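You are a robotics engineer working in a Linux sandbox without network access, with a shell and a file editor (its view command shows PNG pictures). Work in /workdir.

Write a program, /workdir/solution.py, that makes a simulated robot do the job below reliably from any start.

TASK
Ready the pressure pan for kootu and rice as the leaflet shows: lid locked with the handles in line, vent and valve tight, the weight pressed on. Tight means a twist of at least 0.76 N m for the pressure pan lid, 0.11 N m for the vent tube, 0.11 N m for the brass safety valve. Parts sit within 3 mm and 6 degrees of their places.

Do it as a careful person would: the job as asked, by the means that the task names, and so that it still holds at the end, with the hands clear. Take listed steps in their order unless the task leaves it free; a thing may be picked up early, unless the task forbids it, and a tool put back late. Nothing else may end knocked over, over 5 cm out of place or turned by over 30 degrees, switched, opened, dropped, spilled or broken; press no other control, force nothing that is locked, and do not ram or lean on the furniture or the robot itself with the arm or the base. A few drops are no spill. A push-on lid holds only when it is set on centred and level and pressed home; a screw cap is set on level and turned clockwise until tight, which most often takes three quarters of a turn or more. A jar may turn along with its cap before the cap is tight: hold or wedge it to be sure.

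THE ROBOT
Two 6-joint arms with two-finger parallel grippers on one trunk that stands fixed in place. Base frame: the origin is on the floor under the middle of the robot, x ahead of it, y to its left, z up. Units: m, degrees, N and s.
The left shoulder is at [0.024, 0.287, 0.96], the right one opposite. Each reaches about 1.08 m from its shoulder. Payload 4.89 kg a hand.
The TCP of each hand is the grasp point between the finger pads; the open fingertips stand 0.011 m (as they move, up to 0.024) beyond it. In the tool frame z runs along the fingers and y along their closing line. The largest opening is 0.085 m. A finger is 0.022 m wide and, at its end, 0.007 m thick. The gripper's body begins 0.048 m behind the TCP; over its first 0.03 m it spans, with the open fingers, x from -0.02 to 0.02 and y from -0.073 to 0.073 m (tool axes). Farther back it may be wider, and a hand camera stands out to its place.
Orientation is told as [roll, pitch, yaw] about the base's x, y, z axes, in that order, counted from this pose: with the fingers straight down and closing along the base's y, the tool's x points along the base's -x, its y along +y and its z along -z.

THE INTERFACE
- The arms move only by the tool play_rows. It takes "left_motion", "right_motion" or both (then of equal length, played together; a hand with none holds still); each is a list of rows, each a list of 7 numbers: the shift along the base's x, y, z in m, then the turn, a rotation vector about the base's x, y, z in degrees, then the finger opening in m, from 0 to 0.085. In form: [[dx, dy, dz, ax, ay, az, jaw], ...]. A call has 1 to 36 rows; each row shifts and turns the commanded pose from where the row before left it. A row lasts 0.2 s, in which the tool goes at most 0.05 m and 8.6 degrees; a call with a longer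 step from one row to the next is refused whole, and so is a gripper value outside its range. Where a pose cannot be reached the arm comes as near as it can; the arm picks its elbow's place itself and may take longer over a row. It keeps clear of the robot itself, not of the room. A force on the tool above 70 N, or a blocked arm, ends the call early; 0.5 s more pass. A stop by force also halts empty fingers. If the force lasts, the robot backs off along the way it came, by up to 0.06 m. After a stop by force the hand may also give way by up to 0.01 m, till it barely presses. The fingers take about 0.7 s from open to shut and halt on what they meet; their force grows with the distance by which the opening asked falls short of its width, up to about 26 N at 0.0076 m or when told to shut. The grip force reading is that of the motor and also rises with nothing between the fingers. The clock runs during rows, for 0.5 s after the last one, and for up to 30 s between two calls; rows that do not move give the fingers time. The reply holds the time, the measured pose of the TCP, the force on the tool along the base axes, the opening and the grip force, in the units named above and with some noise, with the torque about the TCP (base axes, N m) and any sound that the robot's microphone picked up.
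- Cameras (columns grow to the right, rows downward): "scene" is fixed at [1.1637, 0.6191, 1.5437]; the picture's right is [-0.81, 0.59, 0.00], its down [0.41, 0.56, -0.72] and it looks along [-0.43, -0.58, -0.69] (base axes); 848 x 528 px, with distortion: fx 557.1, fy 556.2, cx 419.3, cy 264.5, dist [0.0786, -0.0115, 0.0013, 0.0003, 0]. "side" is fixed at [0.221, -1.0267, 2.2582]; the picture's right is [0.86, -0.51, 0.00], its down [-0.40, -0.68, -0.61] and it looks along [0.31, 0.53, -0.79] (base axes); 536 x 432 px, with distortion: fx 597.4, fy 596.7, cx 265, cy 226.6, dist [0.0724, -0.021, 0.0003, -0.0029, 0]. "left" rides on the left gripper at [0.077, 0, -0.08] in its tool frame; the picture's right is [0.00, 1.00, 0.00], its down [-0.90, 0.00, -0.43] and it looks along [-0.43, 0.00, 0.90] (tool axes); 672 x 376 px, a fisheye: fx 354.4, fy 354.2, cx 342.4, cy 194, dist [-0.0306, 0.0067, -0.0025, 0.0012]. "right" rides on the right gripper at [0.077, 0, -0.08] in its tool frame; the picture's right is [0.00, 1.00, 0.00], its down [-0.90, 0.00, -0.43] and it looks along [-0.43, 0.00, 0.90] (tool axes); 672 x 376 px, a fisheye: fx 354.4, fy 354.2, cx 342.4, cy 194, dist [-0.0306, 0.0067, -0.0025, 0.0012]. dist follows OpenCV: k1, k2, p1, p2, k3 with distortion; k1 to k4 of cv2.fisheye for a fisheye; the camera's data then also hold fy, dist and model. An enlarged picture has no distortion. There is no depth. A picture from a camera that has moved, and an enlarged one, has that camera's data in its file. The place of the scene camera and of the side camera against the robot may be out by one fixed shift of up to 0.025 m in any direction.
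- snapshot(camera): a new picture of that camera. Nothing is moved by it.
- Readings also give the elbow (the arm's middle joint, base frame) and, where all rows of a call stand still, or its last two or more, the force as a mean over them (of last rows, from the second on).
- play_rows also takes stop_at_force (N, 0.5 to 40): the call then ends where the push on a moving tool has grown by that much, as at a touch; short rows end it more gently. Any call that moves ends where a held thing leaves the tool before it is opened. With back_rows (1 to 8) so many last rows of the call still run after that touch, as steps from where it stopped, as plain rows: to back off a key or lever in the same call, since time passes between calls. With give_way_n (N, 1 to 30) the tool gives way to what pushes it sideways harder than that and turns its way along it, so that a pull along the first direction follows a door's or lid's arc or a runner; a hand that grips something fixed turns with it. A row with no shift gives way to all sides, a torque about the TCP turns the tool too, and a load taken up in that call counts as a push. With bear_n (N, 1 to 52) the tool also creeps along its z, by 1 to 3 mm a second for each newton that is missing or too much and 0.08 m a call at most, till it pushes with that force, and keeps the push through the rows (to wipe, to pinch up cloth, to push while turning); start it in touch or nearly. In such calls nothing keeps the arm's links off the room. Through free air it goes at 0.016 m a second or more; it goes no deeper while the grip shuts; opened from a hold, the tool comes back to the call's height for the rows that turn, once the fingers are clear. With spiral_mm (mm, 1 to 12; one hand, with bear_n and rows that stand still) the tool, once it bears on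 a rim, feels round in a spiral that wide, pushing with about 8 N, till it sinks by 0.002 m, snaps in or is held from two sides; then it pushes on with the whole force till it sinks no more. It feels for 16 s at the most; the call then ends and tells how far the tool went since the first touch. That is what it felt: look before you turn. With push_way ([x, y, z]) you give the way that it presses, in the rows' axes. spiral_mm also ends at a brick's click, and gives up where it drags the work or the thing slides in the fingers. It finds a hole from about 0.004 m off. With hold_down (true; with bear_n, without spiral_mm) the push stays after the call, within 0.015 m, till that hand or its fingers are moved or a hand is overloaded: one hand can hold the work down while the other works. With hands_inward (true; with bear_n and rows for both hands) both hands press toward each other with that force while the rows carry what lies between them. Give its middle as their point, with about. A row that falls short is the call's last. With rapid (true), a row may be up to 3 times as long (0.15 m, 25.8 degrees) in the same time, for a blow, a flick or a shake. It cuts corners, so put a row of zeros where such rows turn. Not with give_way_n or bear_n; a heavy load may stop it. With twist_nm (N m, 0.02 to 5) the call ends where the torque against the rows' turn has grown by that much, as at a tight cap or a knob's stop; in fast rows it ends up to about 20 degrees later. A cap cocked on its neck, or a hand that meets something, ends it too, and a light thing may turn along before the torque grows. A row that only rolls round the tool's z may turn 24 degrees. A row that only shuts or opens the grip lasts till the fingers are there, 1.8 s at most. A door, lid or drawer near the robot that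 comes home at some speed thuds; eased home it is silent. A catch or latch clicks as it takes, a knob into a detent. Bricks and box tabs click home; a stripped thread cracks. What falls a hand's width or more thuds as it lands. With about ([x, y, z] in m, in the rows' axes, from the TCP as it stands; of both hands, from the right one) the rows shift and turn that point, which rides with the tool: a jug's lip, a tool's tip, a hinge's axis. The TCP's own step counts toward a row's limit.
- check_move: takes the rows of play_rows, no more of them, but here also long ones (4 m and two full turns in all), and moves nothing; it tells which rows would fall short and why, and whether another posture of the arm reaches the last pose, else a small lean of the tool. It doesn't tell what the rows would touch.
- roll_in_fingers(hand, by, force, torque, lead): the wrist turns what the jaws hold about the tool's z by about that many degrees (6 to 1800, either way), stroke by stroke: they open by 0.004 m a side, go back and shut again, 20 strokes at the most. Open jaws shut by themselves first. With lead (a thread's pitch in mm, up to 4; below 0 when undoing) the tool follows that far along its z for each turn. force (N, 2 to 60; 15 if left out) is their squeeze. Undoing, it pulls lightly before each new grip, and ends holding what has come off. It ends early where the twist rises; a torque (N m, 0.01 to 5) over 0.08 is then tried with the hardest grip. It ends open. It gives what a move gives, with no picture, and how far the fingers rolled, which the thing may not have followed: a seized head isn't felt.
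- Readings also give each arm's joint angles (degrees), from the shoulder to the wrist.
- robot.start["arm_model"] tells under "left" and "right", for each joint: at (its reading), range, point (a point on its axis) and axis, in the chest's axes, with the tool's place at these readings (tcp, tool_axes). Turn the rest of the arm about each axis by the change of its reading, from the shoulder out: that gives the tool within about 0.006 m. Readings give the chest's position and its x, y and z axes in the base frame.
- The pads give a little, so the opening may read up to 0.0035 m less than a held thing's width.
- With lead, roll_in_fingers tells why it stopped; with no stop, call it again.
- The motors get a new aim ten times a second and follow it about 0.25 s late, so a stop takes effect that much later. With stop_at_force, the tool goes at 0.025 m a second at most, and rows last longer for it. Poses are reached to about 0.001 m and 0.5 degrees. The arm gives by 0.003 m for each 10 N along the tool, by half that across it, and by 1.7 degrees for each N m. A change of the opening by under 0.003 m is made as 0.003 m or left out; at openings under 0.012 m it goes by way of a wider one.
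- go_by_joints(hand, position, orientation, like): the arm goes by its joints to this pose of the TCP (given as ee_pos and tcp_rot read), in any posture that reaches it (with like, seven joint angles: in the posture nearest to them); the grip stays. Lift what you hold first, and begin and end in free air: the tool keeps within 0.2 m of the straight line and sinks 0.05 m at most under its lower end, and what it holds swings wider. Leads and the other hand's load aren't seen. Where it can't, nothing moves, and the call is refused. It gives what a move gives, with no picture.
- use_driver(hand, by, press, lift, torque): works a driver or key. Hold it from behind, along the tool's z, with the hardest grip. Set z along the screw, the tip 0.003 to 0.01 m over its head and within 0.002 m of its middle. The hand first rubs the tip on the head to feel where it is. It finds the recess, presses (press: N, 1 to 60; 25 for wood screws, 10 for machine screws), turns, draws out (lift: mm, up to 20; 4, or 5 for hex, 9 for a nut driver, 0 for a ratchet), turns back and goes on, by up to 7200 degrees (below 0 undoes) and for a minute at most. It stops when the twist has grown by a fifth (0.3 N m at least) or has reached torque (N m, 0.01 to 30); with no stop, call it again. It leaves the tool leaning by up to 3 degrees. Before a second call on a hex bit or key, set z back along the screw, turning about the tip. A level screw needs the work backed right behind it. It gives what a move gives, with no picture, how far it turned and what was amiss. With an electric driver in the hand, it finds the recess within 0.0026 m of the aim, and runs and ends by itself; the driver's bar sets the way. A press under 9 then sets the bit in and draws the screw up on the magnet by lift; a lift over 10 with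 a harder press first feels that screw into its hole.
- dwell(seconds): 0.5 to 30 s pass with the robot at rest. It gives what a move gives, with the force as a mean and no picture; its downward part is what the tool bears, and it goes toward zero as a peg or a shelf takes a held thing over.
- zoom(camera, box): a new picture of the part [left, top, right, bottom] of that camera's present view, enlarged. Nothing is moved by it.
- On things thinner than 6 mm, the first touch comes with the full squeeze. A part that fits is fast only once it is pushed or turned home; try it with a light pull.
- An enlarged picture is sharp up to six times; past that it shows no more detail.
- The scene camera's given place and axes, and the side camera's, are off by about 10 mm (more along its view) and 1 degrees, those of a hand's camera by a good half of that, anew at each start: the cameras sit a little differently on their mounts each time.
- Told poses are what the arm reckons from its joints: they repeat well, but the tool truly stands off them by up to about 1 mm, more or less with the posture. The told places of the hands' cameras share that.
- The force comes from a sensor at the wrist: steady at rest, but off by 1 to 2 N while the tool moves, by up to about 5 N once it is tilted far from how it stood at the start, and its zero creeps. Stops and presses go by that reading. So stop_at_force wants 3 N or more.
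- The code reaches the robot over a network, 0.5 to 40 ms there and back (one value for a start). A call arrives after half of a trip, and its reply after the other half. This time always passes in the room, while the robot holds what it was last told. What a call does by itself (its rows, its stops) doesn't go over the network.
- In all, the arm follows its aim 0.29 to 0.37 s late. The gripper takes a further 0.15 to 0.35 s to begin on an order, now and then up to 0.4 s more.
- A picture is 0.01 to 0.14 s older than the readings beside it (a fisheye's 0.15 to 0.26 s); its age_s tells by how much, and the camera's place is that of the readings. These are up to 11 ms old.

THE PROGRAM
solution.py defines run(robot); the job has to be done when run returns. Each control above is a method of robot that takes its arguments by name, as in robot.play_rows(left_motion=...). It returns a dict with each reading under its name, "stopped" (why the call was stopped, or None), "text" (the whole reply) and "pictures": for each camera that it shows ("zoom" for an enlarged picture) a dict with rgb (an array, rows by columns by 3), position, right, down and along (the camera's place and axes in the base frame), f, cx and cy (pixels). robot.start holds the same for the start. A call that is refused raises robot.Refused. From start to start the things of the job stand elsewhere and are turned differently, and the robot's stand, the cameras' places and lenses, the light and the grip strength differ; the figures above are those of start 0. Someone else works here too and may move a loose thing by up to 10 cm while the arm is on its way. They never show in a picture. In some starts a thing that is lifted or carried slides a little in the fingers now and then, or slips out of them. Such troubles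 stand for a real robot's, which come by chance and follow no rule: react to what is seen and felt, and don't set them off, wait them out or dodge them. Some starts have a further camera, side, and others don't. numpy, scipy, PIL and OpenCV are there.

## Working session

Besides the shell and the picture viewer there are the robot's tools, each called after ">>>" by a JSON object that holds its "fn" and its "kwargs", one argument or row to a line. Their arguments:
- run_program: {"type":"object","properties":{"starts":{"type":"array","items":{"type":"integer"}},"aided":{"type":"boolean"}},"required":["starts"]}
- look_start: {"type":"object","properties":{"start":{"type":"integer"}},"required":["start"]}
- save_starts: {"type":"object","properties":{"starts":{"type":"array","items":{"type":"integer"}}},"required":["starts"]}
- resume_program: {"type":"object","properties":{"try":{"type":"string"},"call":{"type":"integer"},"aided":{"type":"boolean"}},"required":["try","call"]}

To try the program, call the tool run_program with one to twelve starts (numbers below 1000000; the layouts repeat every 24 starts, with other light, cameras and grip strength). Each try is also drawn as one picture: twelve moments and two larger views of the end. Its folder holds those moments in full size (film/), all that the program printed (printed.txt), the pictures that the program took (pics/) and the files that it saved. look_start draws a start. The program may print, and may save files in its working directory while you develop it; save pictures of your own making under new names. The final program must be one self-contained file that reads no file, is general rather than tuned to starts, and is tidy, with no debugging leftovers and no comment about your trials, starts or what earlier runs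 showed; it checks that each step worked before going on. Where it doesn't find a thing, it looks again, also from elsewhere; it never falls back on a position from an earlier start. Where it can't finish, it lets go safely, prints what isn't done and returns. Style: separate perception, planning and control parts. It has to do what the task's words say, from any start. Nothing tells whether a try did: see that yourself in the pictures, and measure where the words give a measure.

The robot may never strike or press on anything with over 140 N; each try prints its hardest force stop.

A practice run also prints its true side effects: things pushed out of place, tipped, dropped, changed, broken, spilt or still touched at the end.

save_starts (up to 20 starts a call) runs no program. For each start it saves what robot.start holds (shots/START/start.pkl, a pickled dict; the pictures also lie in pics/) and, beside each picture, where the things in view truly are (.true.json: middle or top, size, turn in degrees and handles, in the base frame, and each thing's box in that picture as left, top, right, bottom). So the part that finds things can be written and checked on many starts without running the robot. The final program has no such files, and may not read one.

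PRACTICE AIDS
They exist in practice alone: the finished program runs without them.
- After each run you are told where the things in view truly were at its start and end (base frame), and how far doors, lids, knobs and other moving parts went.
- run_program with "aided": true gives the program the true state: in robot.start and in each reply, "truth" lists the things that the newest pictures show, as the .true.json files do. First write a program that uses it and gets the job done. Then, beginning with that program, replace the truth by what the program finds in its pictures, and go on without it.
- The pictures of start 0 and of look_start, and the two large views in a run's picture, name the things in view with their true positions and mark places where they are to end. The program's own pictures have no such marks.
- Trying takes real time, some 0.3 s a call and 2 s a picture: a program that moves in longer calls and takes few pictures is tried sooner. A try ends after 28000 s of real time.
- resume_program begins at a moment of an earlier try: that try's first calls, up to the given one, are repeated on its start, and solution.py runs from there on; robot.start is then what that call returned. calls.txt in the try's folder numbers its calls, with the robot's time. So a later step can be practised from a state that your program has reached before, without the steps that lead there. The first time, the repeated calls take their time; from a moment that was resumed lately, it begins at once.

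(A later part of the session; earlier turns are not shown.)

```bash
cd /workdir && cat src/3_perception.py
```

```text
# ======================================================================================
# Perception: shapes are found by their colours and edges, then fitted to the edges
# ======================================================================================

def ramp(value, low, high):
    return np.clip((value - low) / (high - low), 0.0, 1.0)


def told_pose(picture):
    axes = np.column_stack([picture["right"], picture["down"], picture["along"]])
    return Pose(picture["position"], Rotation.from_matrix(axes).as_matrix())


def to_pixels(picture, points):
    """Where points given in a hand camera's own axes lie in its picture."""
    flat = points[..., :2] / np.maximum(points[..., 2:], 1e-4)
    if picture.get("model") == "fisheye":
        radius = norm(flat)[..., None] + 1e-9
        angle = np.arctan(radius)
        flat = flat * angle * np.polyval([*picture["dist"][::-1], 1.0], angle ** 2) / radius
    return flat * [picture["f"], picture.get("fy", picture["f"])] + [picture["cx"], picture["cy"]]


def meets_box(origin, rays, low, high):
    """Which of the stretches from origin to origin + ray pass through a box."""
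    rays = np.where(np.abs(rays) < 1e-9, 1e-9, rays)
    a, b = (low - origin) / rays, (high - origin) / rays
    enter, leave = np.minimum(a, b).max(-1), np.maximum(a, b).min(-1)
    return (enter < leave) & (enter < 1) & (leave > 0)


class View:
    """A picture from a hand camera, with the camera's corrected pose and what blocks its sight."""

    DIRECTIONS = 8

    def __init__(self, picture, correction, tool, opening):
        self.picture, self.tool, self.opening = picture, tool, opening
        self.camera = told_pose(picture) @ correction
        self.size = vec(*picture["rgb"].shape[1::-1])
        self.blocked = np.zeros(picture["rgb"].shape[:2], np.uint8)

    def project(self, points):
        return to_pixels(self.picture, (points - self.camera.p) @ self.camera.R)

    def pixel_size(self, point):
        return norm(point - self.camera.p) / self.picture["f"]

    def block(self, shape, pose):
        """Leave out of later fits the part of the picture that a thing covers."""
        rims = np.vstack([circlet(shape.radius + 0.0007, z, 24) for z in (0, shape.height)])
        pixels = np.clip(self.project(pose @ rims), -5000, 5000).astype(np.int32)
        cv2.fillConvexPoly(self.blocked, cv2.convexHull(pixels), 1)

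    def inside(self, pixels):
        return ((pixels > 3) & (pixels < self.size - 4)).all(-1)

    def nearest(self, image, pixels):
        index = np.clip(np.rint(pixels), 0, self.size - 1).astype(int)
        return image[index[..., 1], index[..., 0]]

    def shows(self, points):
        """Which points lie in the picture and are hidden neither by the hand nor by its load."""
        pixels = self.project(points)
        seen = self.inside(pixels) & (self.nearest(self.blocked, pixels) == 0)
        eye = self.tool.inverse() @ self.camera.p
        rays = (points - self.camera.p) @ self.tool.R
        tip, half = fingertip(self.opening), self.opening / 2
        for side in (vec(1, 1, 1), vec(1, -1, 1)):
            for low, high in (((-0.0118, half - 0.0005, -0.05), (0.0118, half + 0.014, tip + 0.001)),
                              ((-0.02, half, -0.05), (0.02, half + 0.032, tip - 0.037)),
                              ((-0.02, 0, -0.1), (0.02, 0.075, tip - 0.052))):
                seen &= ~meets_box(eye, rays, side * low, side * high)
        return seen

    @cached_property
    def colours(self):
        """For each colour, how surely each pixel has it."""
        rgb = cv2.GaussianBlur(self.picture["rgb"].astype(np.float32), (0, 0), 1.0)
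        r, g, b = np.moveaxis(rgb, -1, 0)
        redness, yellowness = (r - g) / (r + g + 12), (g - b) / (g + b + 12)
        plain = ramp(redness, -0.17, -0.07)
        grey = plain * ramp(redness, 0.17, 0.10) * ramp(yellowness, 0.22, 0.13)
        brightness = rgb.max(-1)
        around = cv2.blur(brightness, (int(0.16 * self.picture["f"]),) * 2)
        return {"plain": plain, "grey": grey, "teal": (1 - plain) * ramp(yellowness, 0.3, 0.15),
                "black": grey * ramp(brightness, 115, 75), "spot": ramp(brightness / (around + 1), 0.75, 0.55),
                "steel": grey * ramp(brightness, 55, 90), "red": ramp(redness, 0.17, 0.30),
                "brass": ramp(yellowness, 0.12, 0.28) * ramp(redness, -0.02, 0.03)
                * ramp(redness, 0.28, 0.2),
                "green": ramp(yellowness, 0.1, 0.2) * ramp(redness, 0.06, 0.02),
                "wood": ramp(redness, 0.04, 0.07) * ramp(yellowness, 0.10, 0.15)}

    def colour_match(self, patches, places, rotation):
        """How well a shape's coloured points match the picture at each of many places."""
        match = np.ones(len(places))
        for colour, points in patches:
            pixels = self.project(places[:, None] + points @ rotation.T)
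            value = self.nearest(self.colours[colour.split()[-1]], pixels)
            value = 1 - value if colour.startswith("not") else value
            known = self.inside(pixels)
            if len(places) < 200:
                known = self.shows(places[:, None] + points @ rotation.T)
            match *= ((value * known).sum(1) + 0.3) / (known.sum(1) + 0.6)
        return match

    def brightness(self, points):
        return np.median(self.nearest(self.picture["rgb"], self.project(points)).max(-1))

    @cached_property
    def gradients(self):
        """The colour gradient's tensor at each pixel, and the strength of a faint true edge."""
        rgb = cv2.GaussianBlur(self.picture["rgb"].astype(np.float32), (0, 0), 0.9)
        gx, gy = (cv2.Scharr(rgb, cv2.CV_32F, *order) / 32 for order in ((1, 0), (0, 1)))
        tensor = np.dstack([(gx * gx).sum(-1), (gx * gy).sum(-1), (gy * gy).sum(-1)])
        grain = np.sqrt(np.percentile(tensor[::4, ::4, 0] + tensor[::4, ::4, 2], 30))
        return tensor, 2.0 + 1.5 * grain

    def across(self, tensor, nx, ny):
        """The strength of an edge with that normal, in faint edges."""
        xx, xy, yy = tensor[..., 0], tensor[..., 1], tensor[..., 2]
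        normal = xx * nx * nx + 2 * xy * nx * ny + yy * ny * ny
        return np.sqrt(np.maximum(normal - 3 * (xx + yy - normal), 0)) / self.gradients[1]

    @cached_property
    def edge_maps(self):
        angles = np.arange(self.DIRECTIONS, dtype=np.float32) * np.pi / self.DIRECTIONS
        strengths = [self.across(self.gradients[0], np.cos(a), np.sin(a)) for a in angles]
        return np.dstack([s / (s + 2) for s in strengths]).astype(np.float32)

    def normals(self, points, tangents):
        along = unit(self.project(points + 1e-4 * tangents) - self.project(points))
        return along[..., ::-1] * [1, -1]

    def edge_match(self, maps, points, tangents):
        """The mean edge strength under each row of points."""
        pixels, normals = self.project(points), self.normals(points, tangents)
        angle = np.arctan2(normals[..., 1], normals[..., 0])
        direction = np.rint(angle * self.DIRECTIONS / np.pi).astype(int) % self.DIRECTIONS
        index = np.clip(np.rint(pixels), 0, self.size - 1).astype(int)
        strengths = maps[index[..., 1], index[..., 0], direction] * self.inside(pixels)
        return strengths.sum(-1) / max(1, strengths.shape[-1])

    def soft_edge_maps(self, blur):
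        return cv2.GaussianBlur(self.edge_maps, (0, 0), max(0.6, blur))

    def outline(self, shape, pose):
        """The shape's edge points that this picture shows, and their tangents."""
        points, tangents = shape.samples(pose.inverse() @ self.camera.p)
        points, tangents = pose @ points, tangents @ pose.R.T
        seen = self.shows(points)
        return points[seen], tangents[seen], seen.mean()

    def edge_offsets(self, points, tangents, reach):
        """For each point: its normal, the way to the edge near it (pixels), that edge's strength."""
        normals = self.normals(points, tangents)
        steps = span(2.5 * reach + 1, 0.5)
        probe = (self.project(points)[:, None] + steps[:, None] * normals[:, None]).astype(np.float32)
        tensor = cv2.remap(self.gradients[0], probe[..., 0], probe[..., 1], cv2.INTER_LINEAR)
        strength = self.across(tensor, normals[:, :1], normals[:, 1:])
        before, here, after = strength[:, :-4], strength[:, 2:-2], strength[:, 4:]
        peak = (here >= strength[:, 1:-3]) & (here >= strength[:, 3:-1])
        merit = peak * here / (here + 3) * np.exp(-0.5 * (steps[2:-2] / reach) ** 2)
        best = np.arange(len(points)), merit.argmax(1)
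        bend = np.minimum(before[best] - 2 * here[best] + after[best], -1e-3)
        fine = np.clip(0.5 * (before[best] - after[best]) / bend, -0.6, 0.6)
        return normals, steps[2:-2][best[1]] + fine, here[best] * peak[best]


class Fit:
    """A shape's pose as fitted, with the share of its edges and colours that the pictures bear out."""

    def __init__(self, shape, pose, views):
        self.shape, self.pose, hits, shown = shape, pose, [np.zeros(1)], []
        for view in views:
            points, tangents, share = view.outline(shape, pose)
            shown.append(share)
            if len(points):
                slack = 0.9 + 0.00012 / view.pixel_size(pose.p)
                _, offsets, strength = view.edge_offsets(points, tangents, slack)
                hits.append((np.abs(offsets) < slack) * ramp(strength, 0.5, 1.3))
        self.edges = np.concatenate(hits).mean() * ramp(max(shown), 0.1, 0.3)
        self.colours = max(view.colour_match(shape.colours + shape.marks, pose.p[None], pose.R)[0]
                           for view in views)
        self.merit = self.edges * np.sqrt(self.colours)
        self.good = self.edges > 0.38
        self.sure = self.edges * ramp(max(shown), 0.2, 0.5) > 0.44 and self.colours > 0.3


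# How far a fit may stray from its guess: shifts along x, y, z and turns about them
RESTING = (0.01, 0.01, 0.0003, 0.1, 0.1, 10)
UPRIGHT = (0.01, 0.01, 0.003, 0.2, 0.2, 10)
LOOSE = (0.01, 0.01, 0.006, 6, 6, 10)
ASKEW = (0.02, 0.02, 0.012, 1, 1, 10)         # while the camera's place on its mount is not known


def refine(views, shape, pose, freedom=RESTING, first_reach=3.0, frame=None):
    """Move a shape from a near guess onto the edges in the views."""
    frame = frame or Pose(pose @ shape.pivot)
    spread = vec(*freedom[:5], freedom[5] if shape.period else 0.01)
    guess, pivot, state = frame.inverse() @ pose, frame.p, np.zeros(6)
    for reach in np.geomspace(first_reach, 1.0, 7):
        stiffness, pull = np.diag(spread ** -2), -state / spread ** 2
        for view in views:
            points, tangents, _ = view.outline(shape, pose)
            if len(points) < 8:
                continue
            normals, offsets, strength = view.edge_offsets(points, tangents, reach)
            pixels = view.project(points)
            slope = np.stack([((view.project(points + 1e-5 * axis) - pixels) * normals).sum(1) / 1e-5
                              for axis in frame.R.T], 1)
            levers = frame.inverse() @ points - state[:3]
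            jacobian = np.hstack([slope, np.radians(np.cross(levers, slope))])
            noise = 0.3 + 0.00005 / view.pixel_size(pivot)
            weight = strength ** 2 / (strength ** 2 + 1) / (1 + (offsets / (0.7 * reach)) ** 2) ** 2
            weight *= min(1.0, 30 / len(points)) / noise ** 2
            stiffness += jacobian.T @ (jacobian * weight[:, None])
            pull += jacobian.T @ (weight * offsets)
        state = state + np.linalg.solve(stiffness, pull)
        pose = frame @ Pose(state[:3], turn(state[3:])) @ guess
    return Fit(shape, pose, views)


def best_apart(places, scores, distance, count):
    """The indices of the best scores whose places lie apart."""
    scores, chosen = scores.copy(), []
    while len(chosen) < count and scores.max() > 0:
        chosen.append(scores.argmax())
        scores[norm(places - places[chosen[-1]]) < distance] = 0
    return chosen


def locate(view, shape, guess, within=0.008, yaw_within=0.0, freedom=RESTING, heights=(0.0,), lean=0.0):
    """Find a shape near a guessed pose; with lean, also propped up on one side by up to that angle."""
    pixel = view.pixel_size(guess @ shape.pivot)
    step = max(1.5 * pixel, within / (8 if lean else 12))
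    maps = view.soft_edge_maps(0.45 * step / pixel)
    shifts = grid(span(within, step), span(within, step), heights)
    yaw_step = min(8.0, np.degrees(1.5 * step / shape.radius))
    turns = grid(span(lean, 4), span(lean, 4), span(min(yaw_within, shape.period / 2), yaw_step))
    poses, tried, scores = [], [], []
    for angles in turns[norm(turns[:, :2]) <= 1.15 * lean]:
        pose = (guess @ level_pose([0, 0, 0], angles[2])).turned(turn(angles * [1, 1, 0]), guess @ shape.pivot)
        pose = pose.raised(shape.radius * np.radians(norm(angles[:2])))
        points, tangents, _ = view.outline(shape, pose)
        if len(points) < 8:
            continue
        every = len(points) // 110 + 1
        edges = view.edge_match(maps, points[::every] + shifts[:, None], tangents[::every])
        colours = view.colour_match(shape.colours + shape.marks, pose.p + shifts, pose.R)
        poses.append(pose)
        tried.append(np.c_[shifts, np.tile(angles * [step / 3, step / 3, step / yaw_step], (len(shifts), 1))])
        scores.append(edges * (0.15 + colours))
    if not poses:
        return Fit(shape, guess, [view])
    tried = np.vstack(tried)
    starts = best_apart(tried, np.concatenate(scores), 2.5 * step, 2 + len(heights) + int(lean))
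    return max((refine([view], shape, poses[k // len(shifts)].shifted(tried[k, :3]), freedom,
                       max(2.5, step / pixel)) for k in starts), key=lambda fit: fit.merit)


def resting_pose(view, shape, guess):
    """Find a loose thing near a guess: level on its stand, a tray or the table, or leaning on a rim."""
    levels = np.unique(np.minimum([shape.rest_z, TRAY_Z, TABLE_Z], shape.rest_z))
    level = locate(view, shape, guess, 0.018, 30 if shape.small else 6, RESTING, levels - guess.p[2])
    if level.edges > 0.6 or shape.small or shape is PAN:
        return level
    leaning = locate(view, shape, guess.at_height(TABLE_Z), 0.016, 6, LOOSE, (0.0, 0.004), lean=8)
    leaning = locate(view, shape, leaning.pose, 0.002, 180 if shape is TRIVET else 3, LOOSE)
    return leaning if leaning.edges > level.edges + 0.12 else level


def leaning_pose(views, shape, pose):
    """Fit a thing seen from two sides; it is taken to lean only where that fits clearly better."""
    pivot = pose @ shape.pivot
    reach = 0.003 / views[0].pixel_size(pivot)
    level = refine(views, shape, pose, UPRIGHT, reach / 2)
    leaning = max((refine(views, shape, pose.turned(turn(lean), pivot), LOOSE, reach)
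                   for lean in circlet(6, 0)), key=lambda fit: fit.edges)
    return (leaning if leaning.edges > level.edges + 0.08 else level).pose


def held_pose(view, shape, guess, pinch, sag):
    """Find a held thing. It may sag by some degrees, and may have slid or swung between the pads."""
    pixel = view.pixel_size(pinch.p)
    maps, reach = view.soft_edge_maps(0.0004 / pixel), max(2.5, 0.0006 / pixel)

    def best_fit(swings, slides, freedom, count):
        tried, scores, shifts = [guess], [np.full(1, 1e-6)], slides @ pinch.R.T
        for angles in grid(span(sag, 1.5), swings, [0]):
            pose = guess.turned(turn(pinch.R @ angles), pinch.p)
            points, tangents, _ = view.outline(shape, pose)
            if len(points) >= 8:
                every = len(points) // 110 + 1
                scores.append(view.edge_match(maps, points[::every] + shifts[:, None], tangents[::every]))
                tried += [pose.shifted(shift) for shift in shifts]
        places = np.array([np.r_[pose.p, 0.02 * pose.R[:, 2]] for pose in tried])
        return max((refine([view], shape, tried[k], freedom, reach, pinch)
                    for k in best_apart(places, np.concatenate(scores), 0.0015, count)),
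                   key=lambda fit: fit.edges - 8 * norm(fit.pose.p - guess.p))

    give, play = 0.05 + sag / 3, 0.0001 if shape.small else 0.001
    kept = best_fit([0], grid(span(0.001, 0.0005), [0], span(play, 0.001)),
                    (0.0007, 0.0005, play, give, give, give), 3)
    if kept.edges > 0.7:
        return kept
    slid = best_fit(span(24, 6 if shape.height + shape.radius < 0.03 else 2),
                    grid(span(0.008, 0.0008), [0], np.arange(-0.004, 0.013, 0.0016)),
                    (0.0015, 0.0005, 0.002, give, 2, give), 5)
    return slid if slid.edges > kept.edges + 0.2 else kept


def candidates(view, shape, z, count=3):
    """The likeliest level poses of a shape that rests at height z anywhere in a wide view."""
    step = 0.0025 if shape.small else 0.004
    ahead = view.camera.R[:, 2]
    middle = view.camera.p + ahead * (z - view.camera.p[2]) / min(ahead[2], -0.3)
    places = grid(middle[0] + span(0.27, step), middle[1] + span(0.36, step), [z])
    places = places[view.shows(places + shape.pivot)]
    if not len(places):
        return []
    colours = view.colour_match(shape.colours, places, np.eye(3))
    likely = np.argsort(-colours)[:600 if shape.small else 9000]
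    places, scores = places[likely], colours[likely]
    if not shape.small:
        points, tangents = shape.samples(UP, round_only=True)
        maps = view.soft_edge_maps(0.45 * step / view.pixel_size(middle))
        scores = scores * view.edge_match(maps, places[:, None] + points[::3], tangents[::3])
    fits = [locate(view, shape, Pose(places[k]), step, 180, UPRIGHT)
            for k in best_apart(places, scores, min(0.03, 1.5 * shape.radius), count)]
    return sorted(fits, key=lambda fit: -fit.merit)


def turned_by_marks(view, shape, pose):
    """The pose, turned about its axis to where the view shows the shape's marks, if it does."""
    options = [pose @ level_pose([0, 0, 0], angle) for angle in range(0, 360, 2)]
    points = np.vstack([points for _, points in shape.marks])
    match = np.array([view.colour_match(shape.marks, one.p[None], one.R)[0] * view.shows(one @ points).mean()
                      for one in options])
    return options[sum(np.roll(match, k) for k in (-1, 0, 1)).argmax()] if match.max() > 0.6 else pose


def turned_by_edges(view, shape, pose, within):
    """The pose, turned about its axis to where the shape's edges match the view best."""
    maps = view.soft_edge_maps(0.0006 / view.pixel_size(pose.p))
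    return max((pose @ level_pose([0, 0, 0], angle) for angle in span(within, 0.5)),
               key=lambda one: view.edge_match(maps, *view.outline(shape, one)[:2]))


def calibrate(sightings, shape):
    """The camera's true pose against its told one, from views of one resting thing.

    Gives the correction, the thing's pose and the misfit of the worst view (m).
    """
    matches = []
    for view, fit in sightings:
        points, tangents, _ = view.outline(shape, fit.pose)
        normals, offsets, strength = view.edge_offsets(points, tangents, 1.2)
        sure = (strength > 1) & (np.abs(offsets) < 2)
        pixels = view.project(points) + normals * offsets[:, None]
        matches.append((view, told_pose(view.picture), fit.pose.inverse() @ points[sure],
                        pixels[sure], normals[sure] * view.pixel_size(fit.pose.p)))
    first = sightings[0][1].pose

    def unpack(x):
        return (Pose(x[:3], turn(x[3:6])),
                level_pose(first.at_height(shape.rest_z).p + x[6:9], first.yaw + x[9]))

    def misfits(x):
        correction, pose = unpack(x)
        return [((to_pixels(view.picture, (told @ correction).inverse() @ (pose @ points)) - pixels)
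                 * normals).sum(1) for view, told, points, pixels, normals in matches]

    spread = vec(*[0.006] * 3, *[0.7] * 3, 0.02, 0.02, 0.0005, 3 if shape.period else 0.01)
    solved = least_squares(lambda x: np.concatenate(
        [m / (1e-4 * np.sqrt(len(m) / 6)) for m in misfits(x * spread)] + [x]), np.zeros(10))
    worst = max(np.sqrt(np.mean(m ** 2)) for m in misfits(solved.x * spread))
    return (*unpack(solved.x * spread), worst)


def table_map(view, places):
    """For places at the table's height: whether the view shows them, shows wood, shows a tray."""
    pixels, seen = view.project(places), view.shows(places)
    return (seen, seen & (view.nearest(view.colours["wood"], pixels) > 0.5),
            seen & (view.nearest(view.colours["teal"], pixels) > 0.5))
```

```bash
cd /workdir && cat src/4_planning.py src/5_control.py
```

```text
# ======================================================================================
# Planning: reach, grips, routes and where the pan has to stand
# ======================================================================================

ARM_BASES = {"left": vec(0.06, 0.42), "right": vec(0.06, -0.42)}
CAMERA_PLACE = vec(0.077, 0, -0.08)
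YAW_LIMIT = 122
LID_FOOT = 0.105                  # the height of the closed lid's foot above the pan's
WEIGHT_FOOT = 0.0205              # that of the weight's foot above the vent tube's


def spare_reach(side, p):
    """How much farther out an upright hand could go at that height."""
    stretch = np.sqrt(max(0.817 ** 2 - (p[2] - 0.718) ** 2, 0)) + 0.1
    return np.hypot(stretch, 0.134) - norm(p[:2] - ARM_BASES[side])


def under_wrist(tool):
    """Where the TCP would be if the hand hung upright from the same place of the wrist."""
    return tool.p - 0.275 * (tool.R[:, 2] + UP)


def within_reach(side, tool, spare=0.006):
    """The tool pose, drawn in toward the shoulder as far as the arm needs."""
    short = max(0.0, *(spare - spare_reach(side, p) for p in (tool.p, under_wrist(tool))))
    return tool.shifted(np.r_[unit(ARM_BASES[side] - tool.p[:2]) * short, 0])


def upright(tool):
    """A tool pose with its axes swapped so that z points up and the yaw is the hand's."""
    return Pose(tool.p, tool.R @ FINGERS_DOWN)


def viewing_pose(target, distance, yaw=0.0, slant=0.0, ahead=17.0, aside=0.0):
    """The tool pose whose camera sees the target so many degrees off the fingers' direction."""
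    pose = hand_pose([0, 0, 0], yaw, slant)
    sight = turn([aside, -ahead, 0]) @ UP
    return pose.shifted(target - pose @ (CAMERA_PLACE + distance * sight))


class Grip:
    """How a thing is held: the fingertips' place and the hand's yaw and slant in the thing's frame.

    opening, release: the fingers' gap before and after; hover: the height of the last look;
    sag: how far the thing's own weight may tip it in the fingers;
    droop: how much lower it may come to hang if it slides.
    """

    def __init__(self, tips, width, opening, release, hover, yaw=0.0, slant=0.0, sag=0.0, droop=0.006):
        self.tool = hand_pose(tips, yaw, slant) @ Pose(-UP * fingertip(width))
        self.pinch = Pose(UP * (fingertip(width) - 0.006))      # in the tool's axes
        self.width, self.opening, self.release = width, opening, release
        self.hover, self.sag, self.droop = hover, sag, droop


def wall_grip(food_top):
    """An inner pan is held by its wall, as deep as its food allows: the deeper, the less it sags."""
    return Grip((0, -0.0645, food_top), 0.0032, 0.022, 0.0125, 0.061 - food_top, sag=6, droop=0.036)


GRIPS = {TRIVET: Grip((-0.0645, 0, 0.086), 0.0221, 0.040, 0.031, 0.030, sag=1.5, droop=0.02),
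         RICE: wall_grip(0.026),
         CABBAGE: wall_grip(0.029),
         COVER: Grip((0, 0, 0.0115), 0.0174, 0.036, 0.030, 0.030),
         LID: Grip((-0.0255, 0, 0.0390), 0.0582, 0.075, 0.072, 0.028, yaw=90, sag=1.5, droop=0.012),
         RED_WASHER: Grip((0, 0, -0.0058), 0.0221, 0.036, 0.032, 0.024),
         BLACK_WASHER: Grip((0, 0, -0.0058), 0.0259, 0.040, 0.036, 0.024),
         VENT: Grip((0, 0, 0.002), 0.0189, 0.034, 0.028, 0.048),
         VALVE: Grip((0, 0, 0.0025), 0.0250, 0.040, 0.034, 0.026),
         WEIGHT: Grip((0, 0, 0.028), 0.0221, 0.038, 0.036, 0.030)}
# along a toppled fitting's x: the edge to tip it over and the place to hold it; its width there
TOPPLED_HOLDS = {LYING_VENT: (0.008, -0.0215, 0.0093), LYING_VALVE: (0.0085, -0.0005, 0.0245),
                 UPTURNED_VALVE: (0.0125, 0.0035, 0.0245), LYING_WEIGHT: (0.038, 0.018, 0.0226)}
LID_HANDLE_GRIP = Grip((0.094, 0, 0.017), 0.0499, 0.062, 0.064, 0.035, yaw=180)
PAN_HANDLE_WIDTH = 0.0317
PAN_HANDLE_TOOL = hand_pose((0.207, 0, 0.087), 180, 70) @ Pose(-UP * fingertip(PAN_HANDLE_WIDTH))


def hand_hull(opening):
    """Points on the underside of the fingers, knuckles, body and camera, in the tool's axes."""
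    tip, half = fingertip(opening), opening / 2

    def both(*ys):
        return np.r_[ys, np.negative(ys)]

    return np.vstack([grid(both(0.011), both(half, half + 0.014), [tip]),
                      grid(span(0.02, 0.02), both(0, half + 0.015, half + 0.03), [tip - 0.040]),
                      grid(span(0.04, 0.02), span(0.06, 0.02), [tip - 0.066]),
                      grid([0.06, 0.08, 0.1], span(0.04, 0.02), [-0.060])])


def columns(shape, pose):
    """A thing as upright cylinders: rows of x, y, radius and top."""
    return np.array([[*(pose @ vec(x, 0, 0))[:2], radius, pose.p[2] + top]
                     for x, radius, top in shape.columns])


def underside(shape):
    return np.vstack([circlet(radius * share, 0, max(6, int(300 * radius * share))) + [x, 0, 0]
                      for x, radius, _ in shape.columns for share in (0.5, 1.0)])


def headroom(points, obstacles, margin):
    """How far the points could sink before one comes within the margin of an obstacle."""
    near = norm(points[:, None, :2] - obstacles[:, :2]) < obstacles[:, 2] + margin
    return np.where(near, points[:, 2:] - obstacles[:, 3], 1.0).min(initial=1.0)


def clear_above(pose, hull, obstacles):
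    return pose.raised(max(0.0, 0.012 - headroom(pose @ hull, obstacles, 0.015)))


def best_turn(side, shape, pose, obstacles, liked_yaw):
    """Among the poses in which a thing looks alike, the one whose grip suits the hand best."""
    grip, step = GRIPS[shape], shape.period or 15
    hull = hand_hull(grip.opening)

    def cost(option):
        tool = option @ grip.tool
        yaw = upright(tool).yaw
        tight = sum(headroom(tool @ hull, obstacles, m) < 0.003 for m in (0.002, 0.006, 0.012, 0.02))
        short = max(0.0, 0.02 - spare_reach(side, under_wrist(tool) + UP * grip.hover))
        return 1e4 * (abs(yaw) > YAW_LIMIT) + 150 * tight + 2e4 * short + abs(yaw - liked_yaw)

    first = pose if shape.period else pose @ level_pose([0, 0, 0], -pose.yaw)
    return min((first @ level_pose([0, 0, 0], a) for a in range(0, 360, step)), key=cost)


def posture(tool, near_yaw=0.0):
    """A tool pose as place, lean and yaw, in which motions are straight."""
    pose = upright(tool)
    return np.r_[pose.p, swing(pose.R[:, 2]), near_yaw + wrap(pose.yaw - near_yaw)]


def pose_of(state):
    return Pose(state[:3], turn(state[3:6]) @ turn_z(state[6]) @ FINGERS_DOWN)


def route(side, start, yaw, goal, hull, obstacles, spare):
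    """Waypoints that lead up, across at a height that clears the obstacles, and down."""
    z = max(start.p[2], goal.p[2])
    ends = posture(start.at_height(z), yaw), posture(goal.at_height(z))
    z = max(clear_above(pose_of(state), hull, obstacles).p[2] for state in np.linspace(*ends, 30))
    return [within_reach(side, end.at_height(z), spare) for end in (start, goal)
            if z > end.p[2] + 0.002] + [goal]


def path_rows(start, yaw, waypoints, stride, sweep):
    """The steps (shift, turn) along the waypoints, eased in and out on each stretch."""
    rows, here, last = [], posture(start, yaw), start
    for waypoint in waypoints:
        change = posture(waypoint) - here
        length = max(norm(change[:3]) / stride, (norm(change[3:6]) + abs(change[6])) / sweep)
        shares = np.r_[0.5, np.ones(int(length)), 0.5] if length > 0.5 else np.ones(1)
        for share in np.cumsum(shares) / shares.sum():
            pose = pose_of(here + share * change)
            rows.append(np.r_[pose.p - last.p, turn_vector(pose.R @ last.R.T)])
            last = pose
        here = here + change
    return rows


def levelled(shape, pose):
    """The level pose nearest to a fitted one."""
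    return level_pose(pose @ shape.pivot - shape.pivot, pose.yaw)


def on_table(shape, pose, eye):
    """The level pose on the table that lies on the same line of sight as a fitted one."""
    sight, level = pose @ shape.pivot - eye, levelled(shape, pose)
    return level.shifted(sight * (TABLE_Z - level.p[2]) / sight[2])


def dipped(seat, angle, height):
    """An inner pan with only its far side down on its seat, and its axis over the seat at that height."""
    pose = seat.turned(turn(-angle * seat.R[:, 0]), seat.p + UP * height)
    return pose.raised(seat.p[2] - (pose @ vec(0, 0.062, 0))[2])


def as_gripped(grip, pose):
    """The pose that a leaning thing takes between fingers that close along a level line."""
    closing = pose.R @ grip.tool.R[:, 1]
    righting = np.degrees(np.cross(closing, unit(closing * [1, 1, 0])))
    return pose.turned(turn(righting), (pose @ grip.tool @ grip.pinch).p)


def leaning_in(pose):
    """An inner pan's pose as turned about its gripped rim, so that the hand leans off the pan's wall."""
    return pose.turned(turn(-2.5 * pose.R[:, 0]), pose @ vec(0, -0.0645, 0.036))


def room_in_pan(pan, tool):
    """The shift that keeps the fingers off the pan's wall."""
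    outward = (tool.p - pan.p) * [1, 1, 0]
    return -unit(outward) * max(0.0, norm(outward) - 0.063)


def nudging_pose(rice, direction):
    """The shut hand inside the rice pan, leaning off the pan's wall, and its free way to the rice pan's."""
    bearing = np.degrees(np.arctan2(direction[1], direction[0]))
    yaw = wrap(bearing, 180)
    slant = 14 if abs(yaw - bearing) < 1 else -14
    way, half_finger, wall = 0.006, 0.0108, 0.0638
    tips = rice @ vec(0, 0, 0.036) + direction * (wall - half_finger - way)
    return hand_pose(tips, yaw, slant) @ Pose(-UP * fingertip(0)), way


def righting_move(form, pose, spot):
    """The grip and the new place of a toppled fitting, for one move toward standing it up.

    It is first laid on a clear spot with its foot ahead. There a slanted hand tips it over the
    edge of that foot, so far that it settles on it.
    """
    foot, hold, width = TOPPLED_HOLDS[form]
    gaps = width, width + 0.016, width + 0.016, 0.04
    if apart(pose, spot) < 0.03 and (abs(pose.yaw) < 25 or not form.period):
        about = level_pose([0, 0, 0], 0 if form.period else -pose.yaw)
        tipped = spot @ Pose([-0.011, 0, 0], turn([0, 77, 0])) @ Pose([-foot, 0, 0])
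        return Grip(about @ vec(hold, 0, 0.0075), *gaps, about.yaw, 32), tipped @ about.inverse()
    back = abs(pose.yaw) > YAW_LIMIT
    return Grip((hold, 0, 0.0025), *gaps, 180 * back), spot @ level_pose([0, 0, 0], 90 * back)


def reach_lacking(pan):
    """By how much the hands fall short of working upright, with some reach to spare, on a pan there."""
    return max(0.010 - spare_reach("left", pan @ vec(VALVE_SEAT[0], 0, 0.21)),
               0.022 - spare_reach("right", pan @ vec(0, 0, 0.18)), 0.0)


def work_place(pan, places, seen, wood, tray):
    """The nearest pose of the pan, on the table and off the trays, that both hands reach upright."""
    lane = np.abs(places[:, 1] - pan.p[1]) < 0.11
    edge = np.percentile(places[wood & lane, 0], 0.5)
    best, least = pan, np.inf
    for shift in grid(np.arange(0, -0.33, -0.005), span(0.13, 0.005), [0]):
        pose = pan.shifted(shift)
        near = norm(places[:, :2] - pose.p[:2]) < 0.099
        if pose.p[0] < edge + 0.07 or (tray & near).sum() > 2:
            continue
        cost = 20 * reach_lacking(pose) + norm(shift * [1, 1.5, 0])
        if cost < least:
            best, least = pose, cost
    return best


# ======================================================================================
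# Control: one hand with its camera
# ======================================================================================

EMPTY = 0.0007                    # shut fingers that read less than this hold nothing


class Hand:
    def __init__(self, robot, side):
        self.robot, self.side, self.heard = robot, side, ""
        self.read(robot.start)
        self.jaw = min(self.width, 0.085)
        self.lens = robot.start["pictures"].get(side) or robot.snapshot(camera=side)["pictures"][side]
        self.mount = self.pose.inverse() @ told_pose(self.lens)
        self.correction, self.calibrated = Pose([0, 0, 0]), False
        self.holds, self.load = None, None      # the shape in the fingers, its pose in the tool's axes

    def read(self, reply):
        side = self.side
        angles = Rotation.from_euler("xyz", reply[side + "_tcp_rot"], degrees=True)
        self.pose = Pose(reply[side + "_ee_pos"], angles.as_matrix() @ FINGERS_DOWN)
        self.width = reply[side + "_grip_width"]
        self.force = vec(*reply.get(side + "_mean force", reply[side + "_force"]))
        self.torque = vec(*reply[side + "_wrist_torque"])
        self.heard += str(reply.get("heard") or "")
        joints = reply[side + "_joint angles"]
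        self.wound = (joints[-1] - joints[0]) * (1 if side == "left" else -1)
        return reply

    def call(self, control, **arguments):
        return self.read(getattr(self.robot, control)(**arguments))

    def play(self, rows, **options):
        """Play steps (shift, turn) at the present opening; gives why they were stopped, if so."""
        rows = [[*map(float, row), float(self.jaw)] for row in rows]
        for first in range(0, len(rows), 36):
            reply = self.call("play_rows", **{self.side + "_motion": rows[first:first + 36]}, **options)
            if reply["stopped"]:
                return reply["stopped"]
        return None

    def rest(self, count=2, **options):
        return self.play(np.zeros((count, 6)), **options)

    def go(self, *waypoints, stride=0.045, sweep=8.0):
        """Move through free air; a slight miss at the end is made up for."""
        if self.holds:
            stride = min(stride, 0.03)
        for way in (waypoints, waypoints[-1:]):
            stopped = self.play(path_rows(self.pose, self.wound, way, stride, sweep) + [np.zeros(6)] * 2)
            self.feel_load()
            if stopped:
                raise Trouble(f"the {self.side} hand did not get there ({stopped})")
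            miss = norm(self.pose.p - way[-1].p)
            if not 0.002 < miss < 0.02:
                break
        if miss > 0.004:
            raise OutOfReach(self.side)

    def settle(self, pose):
        """Come down onto a place again till the level miss is slight; the arm ignores tiny steps."""
        for slight in (0.0003, 0.0004, 0.0005, 0.0006):
            miss = (pose.p - self.pose.p) * [1, 1, 0]
            if norm(miss) < slight:
                break
            up, down = np.r_[0.8 * miss + UP * 0.003, 0, 0, 0], vec(0, 0, -0.001, 0, 0, 0)
            self.play([up, down, down, down, np.zeros(6)])

    def rise(self, height):
        self.go(within_reach(self.side, self.pose.raised(height)), stride=0.015)

    def feel(self, shift, force=4.0, stride=0.005, first=()):
        """Shift slowly; tells whether something was met on the way."""
        count = int(norm(shift) / stride) + 1
        rows = [*first] + [np.r_[shift / count, 0, 0, 0]] * count
        goal = self.pose.p + sum(rows)[:3]
        stopped = self.play(rows, stop_at_force=force)
        self.feel_load()
        if not stopped and norm(self.pose.p - goal) > 0.005:
            raise OutOfReach(self.side)
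        return stopped is not None

    def lower_to(self, place, force=4.0, stride=0.005):
        """Sink slowly to a height or to a pose right below; tells whether something was met."""
        if not isinstance(place, Pose):
            return self.feel(UP * (place - self.pose.p[2]), force, stride)
        shift = place.p - self.pose.p
        return self.feel(UP * shift[2], force, stride, [np.r_[shift[:2], 0, 0, 0, 0]])

    def touch_down(self, depth):
        if not self.lower_to(self.pose.p[2] - depth, 3, 0.001):
            raise Trouble(f"the {self.side} hand felt nothing under it")

    def swivel(self, axis_point, angle, sweep=2.0, **options):
        """Turn about the vertical through a point."""
        count = int(abs(angle) / sweep) + 1
        about = [*map(float, (axis_point - self.pose.p)[:2]), 0.0]
        return self.play([vec(0, 0, 0, 0, 0, angle / count)] * count + [np.zeros(6)] * 3,
                         about=about, **options)

    def twist_about(self, axis_point, free_force):
        """The torque on the tool about the vertical through a point."""
        return (self.torque + np.cross(self.pose.p - axis_point, self.force - free_force))[2]

    def open(self, opening):
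        self.jaw, self.holds, self.load = opening, None, None
        self.rest()

    def shut(self, shape, pose, width):
        """Close the fingers on a thing at that pose, and make sure that they hold it."""
        self.jaw = 0.0
        self.rest(3)
        if abs(self.width - width) > 0.003 or self.width < EMPTY:
            raise Trouble(f"the fingers missed the {shape.name}")
        self.holds, self.load, self.held_width = shape, self.pose.inverse() @ pose, self.width

    def feel_load(self):
        if self.holds and self.width < max(EMPTY, self.held_width - 0.005):
            slip = Slip(self.holds, self.pose @ self.load)
            self.holds, self.load = None, None
            raise slip

    def hull(self):
        points = hand_hull(max(self.width, self.jaw))
        if self.holds not in GRIPS:
            return points
        return np.vstack([points, self.load @ underside(self.holds) + UP * GRIPS[self.holds].droop])

    def look(self, point=None, radius=None):
        """A view from the hand's camera: all of it, or enlarged around a point."""
        if point is None:
            picture = self.robot.snapshot(camera=self.side)["pictures"][self.side]
        else:
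            sight = (self.pose @ self.mount @ self.correction).inverse() @ point
            size = vec(*self.lens["rgb"].shape[1::-1])
            half = np.clip(self.lens["f"] * np.arctan2(radius, norm(sight)), 56, size[1] / 2)
            middle = np.clip(to_pixels(self.lens, sight), half, size - half)
            box = [int(round(v)) for v in (*(middle - half), *(middle + half))]
            picture = self.robot.zoom(camera=self.side, box=box)["pictures"]["zoom"]
        return View(picture, self.correction, self.pose, self.width)
```

```bash
cd /workdir && cat dev/hook.py dev/drop.py dev/ed.py tmp/tp.py lg.sh; ls tmp/keep tmp/keep/*
```

```text
# ---------------------------------------------------------------- DEV HOOK
import pickle, time, sys, base64, traceback
np.set_printoptions(precision=1, suppress=True, linewidth=220)
NAMES = {'pressure pan': PAN, 'lifting trivet': TRIVET, 'rice pan': RICE, 'cabbage pan': CABBAGE, 'flat pan cover': COVER,
         'pressure pan lid': LID, 'red washer': RED_WASHER, 'black washer': BLACK_WASHER, 'vent tube': VENT,
         'brass safety valve': VALVE, 'small whistle weight': WEIGHT}
SHAPES = {k: v for k, v in list(globals().items()) if isinstance(v, Shape)}
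KEY = {v: k for k, v in SHAPES.items()}
class D:
    calls = 0; pics = 0; truth = {}; fits = []; depth = 0; states = {}; lines = []; clock = 0; events = []
def log(*a):
    D.lines.append(f'[{D.calls} {D.clock:.0f}s] ' + ' '.join(str(x) for x in a))
def true_pose(shape):
    t = D.truth.get(shape)
    if not t: return None
    z = t['foot_top_z'][0] if t.get('tilt', 0) < 1 else t['centre'][2] - shape.height / 2
    return level_pose(vec(*t['centre'][:2], z) - turn_z(t['yaw']) @ vec({PAN: .0666, LID: .0645}.get(shape, 0), 0, 0), t['yaw'])
class Spy:
    def __init__(s, robot):
        s.robot = robot; s.start = robot.start; s.Refused = robot.Refused; s.note(robot.start)
    def note(s, r):
        D.clock = r.get('clock', D.clock); out = []
        for t in r.get('truth') or []:
            sh = NAMES.get(t['name'])
            if sh:
                o = D.truth.get(sh); D.truth[sh] = t
                if o and (o['centre'] != t['centre'] or o['yaw'] != t['yaw'] or o.get('tilt') != t.get('tilt')):
                    out.append(f"{KEY[sh]}{true_pose(sh).p * 1000} y{t['yaw']:.0f} t{t.get('tilt')}")
        return ' '.join(out)
    def __getattr__(s, name):
        def f(**k):
            r = getattr(s.robot, name)(**k); D.calls += 1; moved = s.note(r)
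            if name in ('zoom', 'snapshot'):
                D.pics += 1
                for key, p in r['pictures'].items(): p['file'] = '%03d_%s' % (D.pics, key)
                if moved: log('   ', moved)
                return r
            h = k.get('hand') or ('left' if 'left_motion' in k else 'right')
            if h + '_ee_pos' not in r: return r
            ex = {a[:40]: str(v)[:150] for a, v in r.items() if not a.startswith(('stopped in', 'left_', 'right_', 'chest', 'text', 'clock', 'truth', 'pictures', 'arm_model', 'left joints', 'right joints')) and v is not None}
            if 'as was asked' in ex.get('stopped', ''): ex['stopped'] = 'touch'
            fr = sys._getframe(); st = []
            while fr:
                st.append(fr.f_code.co_name); fr = fr.f_back
            st = [x for x in st if x not in ('f', 'call', 'play', 'rest', 'feel')][:2]
            opts = {a: v for a, v in k.items() if 'motion' not in a and a not in ('about', 'hand')}
            log(h[0].upper(), '<'.join(st), opts or '', np.array(r[h + '_ee_pos']) * 1000, np.array(r[h + '_tcp_rot']), 'w%.1f' % (r[h + '_grip_width'] * 1000),
                'F', np.array(r.get(h + '_mean force', r[h + '_force'])), 'T', r[h + '_wrist_torque'], ex or '', '=>' if moved else '', moved)
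            return r
        return f
def spy_fit(fn, kind):
    def g(views, shape, guess, *a, **k):
        D.depth += 1; t0 = time.time()
        try: fit = fn(views, shape, guess, *a, **k)
        finally: D.depth -= 1
        if D.depth == 0:
            vs = views if isinstance(views, list) else [views]
            for f in (fit[:2] if isinstance(fit, list) else [fit]):
                t = true_pose(shape)
                g0 = guess if isinstance(guess, Pose) else f.pose
                D.fits.append(dict(kind=kind, shape=KEY[shape], guess=(g0.p, g0.R), args=[x for x in a if not isinstance(x, Pose)], pose=(f.pose.p, f.pose.R), truth=t and (t.p, t.R), e=f.edges, c=f.colours,
                                   who=sys._getframe(1).f_code.co_name,
                                   views=[dict(pic={q: w for q, w in v.picture.items() if q != 'rgb'}, camera=(v.camera.p, v.camera.R), tool=(v.tool.p, v.tool.R), opening=v.opening,
                                               blocked=np.packbits(v.blocked)) for v in vs]))
                log(f'   #{len(D.fits) - 1} {kind} {KEY[shape]}', vs[-1].picture.get('file'), f.pose.p * 1000, 'y%.1f t%.1f e%.2f c%.2f' % (f.pose.yaw, f.pose.tilt, f.edges, f.colours),
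                    'dg', (f.pose.p - g0.p) * 1000, ('err %s %.1f' % ((f.pose.p - t.p) * 1000, wrap(f.pose.yaw - t.yaw, shape.period or 1e-9))) if t else '', '%.1fs' % (time.time() - t0))
        return fit
    return g
for _n in SPIED:
    globals()[_n] = spy_fit(globals()[_n], _n)
_lp = leaning_pose
def leaning_pose(v, s, p):
    D.depth += 1; r = _lp(v, s, p); D.depth -= 1; log('   LEAN', KEY[s], r.p * 1000, swing(r.R[:, 2])); return r
_cal = calibrate
def calibrate(*a):
    r = _cal(*a); log('   CAL', r[0].p * 1000, np.round(turn_vector(r[0].R), 2).tolist(), r[1].p * 1000, 'misfit %.2f' % (r[2] * 1000)); return r
def freeze(x):
    if isinstance(x, Shape): return ('S', KEY[x])
    if isinstance(x, Pose): return ('P', x.p, x.R)
    if isinstance(x, Counter): return ('C', [(freeze(k), v) for k, v in x.items()])
    if isinstance(x, dict): return ('D', [(freeze(k), freeze(v)) for k, v in x.items()])
    if isinstance(x, set): return ('T', [freeze(v) for v in x])
    return ('V', x)
def thaw(x):
    return {'S': lambda: SHAPES[x[1]], 'P': lambda: Pose(x[1], x[2]), 'D': lambda: {thaw(k): thaw(v) for k, v in x[1]},
            'C': lambda: Counter({thaw(k): v for k, v in x[1]}), 'T': lambda: {thaw(v) for v in x[1]}, 'V': lambda: x[1]}[x[0]]()
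_attempt, _steps, _run, _print = Job.attempt, Job.steps, run, print
def print(*a):
    log('!!!', *a); D.events.append(f'{D.step}@{D.calls}: ' + ' '.join(map(str, a))[:110])
class Enough(Exception): pass
def attempt(self, *a, **k):
    D.step += 1
    D.states[D.step] = (D.calls, [{k: freeze(v) for k, v in vars(o).items() if k not in ('robot', 'left', 'right', 'lens', 'mount')} for o in (self, self.left, self.right)])
    if D.step >= STOP: raise Enough()
    log('==== STEP', D.step, _steps(self)[D.step][0]); return _attempt(self, *a, **({'tries': TRIES} if TRIES else {}))
def steps(self):
    D.step = -1
    if RESUME:
        for o, st in zip((self, self.left, self.right), pickle.loads(base64.b64decode(RESUME[1]))):
            vars(o).update({k: thaw(v) for k, v in st.items()})
        D.step = RESUME[0] - 1
        return _steps(self)[RESUME[0]:]
    return _steps(self)
Job.attempt, Job.steps = attempt, steps
def run(robot):
    t0 = time.time()
    if RESUME: D.calls = RESUME[2]
    try: _run(Spy(robot))
    except Enough: pass
    except Exception: log(traceback.format_exc()); D.events.append(traceback.format_exc()[-700:])
    open('log.txt', 'w').write('\n'.join(D.lines) + '\n'); pickle.dump(dict(fits=D.fits, states=D.states), open('dev.pkl', 'wb'))
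    _print('\n'.join(D.events[-8:]), f'| calls {D.calls} pics {D.pics} {time.time() - t0:.0f}s')

# ---------------------------------------------------------------- DEV: own drops of the fittings
def screw_on(self, nut, stud):
    h = self.left
    for shape, slant, shift in ((VENT, 12, (0, 0)), (VALVE, 25, (0.02, 0)), (WEIGHT, 10, (0.01, 0))):
        self.pick(h, shape)
        h.go(hand_pose(h.pose.p + [*shift, 0.12], upright(h.pose).yaw, slant)); h.open(0.05); h.rest(10)
    self.move(h, hand_pose((0.66, self.taken[VALVE].p[1], 1.02)), 0.085); h.look()
    for shape in (VENT, VALVE, WEIGHT):
        t = D.truth[shape]; _print(shape.name, t['centre'], t['yaw'], t.get('tilt'), self.taken[shape].p * 1000)
        p = vec(*t['centre'])
        if p[2] > 0.7:
            self.move_near(h, viewing_pose(p, 0.165, ahead=5)); h.look(p, 0.045)
    raise Enough()
Job.screw_on = screw_on
def sub(p,a,b,new):
    s=open(p).read(); i=s.index(a); j=s.index(b,i+1) if b else len(s); open(p,'w').write(s[:i]+new+s[j:])
def rep(p,a,b):
    s=open(p).read(); assert a in s,a; open(p,'w').write(s.replace(a,b))
G,S,P,PL,C,T=['/workdir/src/'+x+'.py' for x in ('1_geometry','2_shapes','3_perception','4_planning','5_control','6_task')]
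H='/workdir/dev/hook.py'
import sys; sys.path.insert(0,'dev')
from off import *
def corr(run,step=11):
    st=pickle.load(open(rundir(run)+'/dev.pkl','rb'))['states'][step][1][1]['correction']; return Pose(st[1],st[2])
def view(f,c):
    pic=json.load(open(f[:-3]+'json')); pic['rgb']=cv2.imread(f)[:,:,::-1].copy()
    cam=told_pose(pic); R0=np.array([[0,1,0],[-.904,0,-.428],[-.428,0,.904]]).T
    return View(pic,c,cam@Pose([.077,0,-.08],R0).inverse(),0.085)
if __name__=='__main__':
    c=corr('43.426'); k='tmp/keep/046_start426/'
    w=view(k+'279_left.png',c); ims=[]
    for n,f in (('LYING_VENT','281'),('UPTURNED_VALVE','283'),('LYING_WEIGHT','285')):
        s=globals()[n]; t=time.time(); C=candidates(w,s,.744)
        print(n,[(x.pose.p*1e3,round(x.pose.yaw),round(x.edges,2),round(x.colours,2)) for x in C],time.time()-t)
        v=view(k+f+'_zoom.png',c)
        for m in ('VENT','VALVE','WEIGHT','LYING_VENT','UPTURNED_VALVE','LYING_VALVE','LYING_WEIGHT'):
            t=time.time(); x=resting_pose(v,globals()[m],levelled(s,C[0].pose).at_height(.744)); print('   ',m,x.pose.p*1e3,'y%.0f e%.2f c%.2f %.1fs'%(x.pose.yaw,x.edges,x.colours,time.time()-t),x.sure)
            if m==n: ims.append(cv2.resize(overlay(v,s,x.pose),(450,450)))
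    cv2.imwrite('tmp/a.png',np.hstack(ims))
#!/bin/bash
# lg.sh RUN [fromstep] [tostep]  : compact log
a=${1%%.*}; b=${1#*.}; [ "$a" = "$1" ] && b="*"; d=$(ls -d runs/$(printf %03d $a)_start$b | head -1)
awk -v a=${2:-0} -v b=${3:-${2:-99}} '/==== STEP/{s=$5} s>=a && s<=b' $d/log.txt | { [ -z "$ALL" ] && grep -v -e candidates -e 'go<move' || cat; } | sed -E 's/ +/ /g; s/\[ /[/g; s/ \]/]/g; s/\. / /g; s/\.\]/]/g; s/stop_at_force/sf/; s/'"'"'//g' | { [ -z "$TQ" ] && sed -E 's/ T \[[^]]*\]//' || cat; }
tmp/keep:
046_start426
valve_down

tmp/keep/046_start426:
242_zoom.json
242_zoom.png
243_left.json
243_left.png
244_right.json
244_right.png
247_zoom.json
247_zoom.png
249_zoom.json
249_zoom.png
257_zoom.json
257_zoom.png
259_zoom.json
259_zoom.png
268_zoom.json
268_zoom.png
270_zoom.json
270_zoom.png
279_left.json
279_left.png
281_zoom.json
281_zoom.png
283_zoom.json
283_zoom.png
285_zoom.json
285_zoom.png

tmp/keep/valve_down:
350_left.json
350_left.png
351_right.json
351_right.png
353_zoom.json
353_zoom.png
355_zoom.json
355_zoom.png
358_zoom.json
358_zoom.png
```

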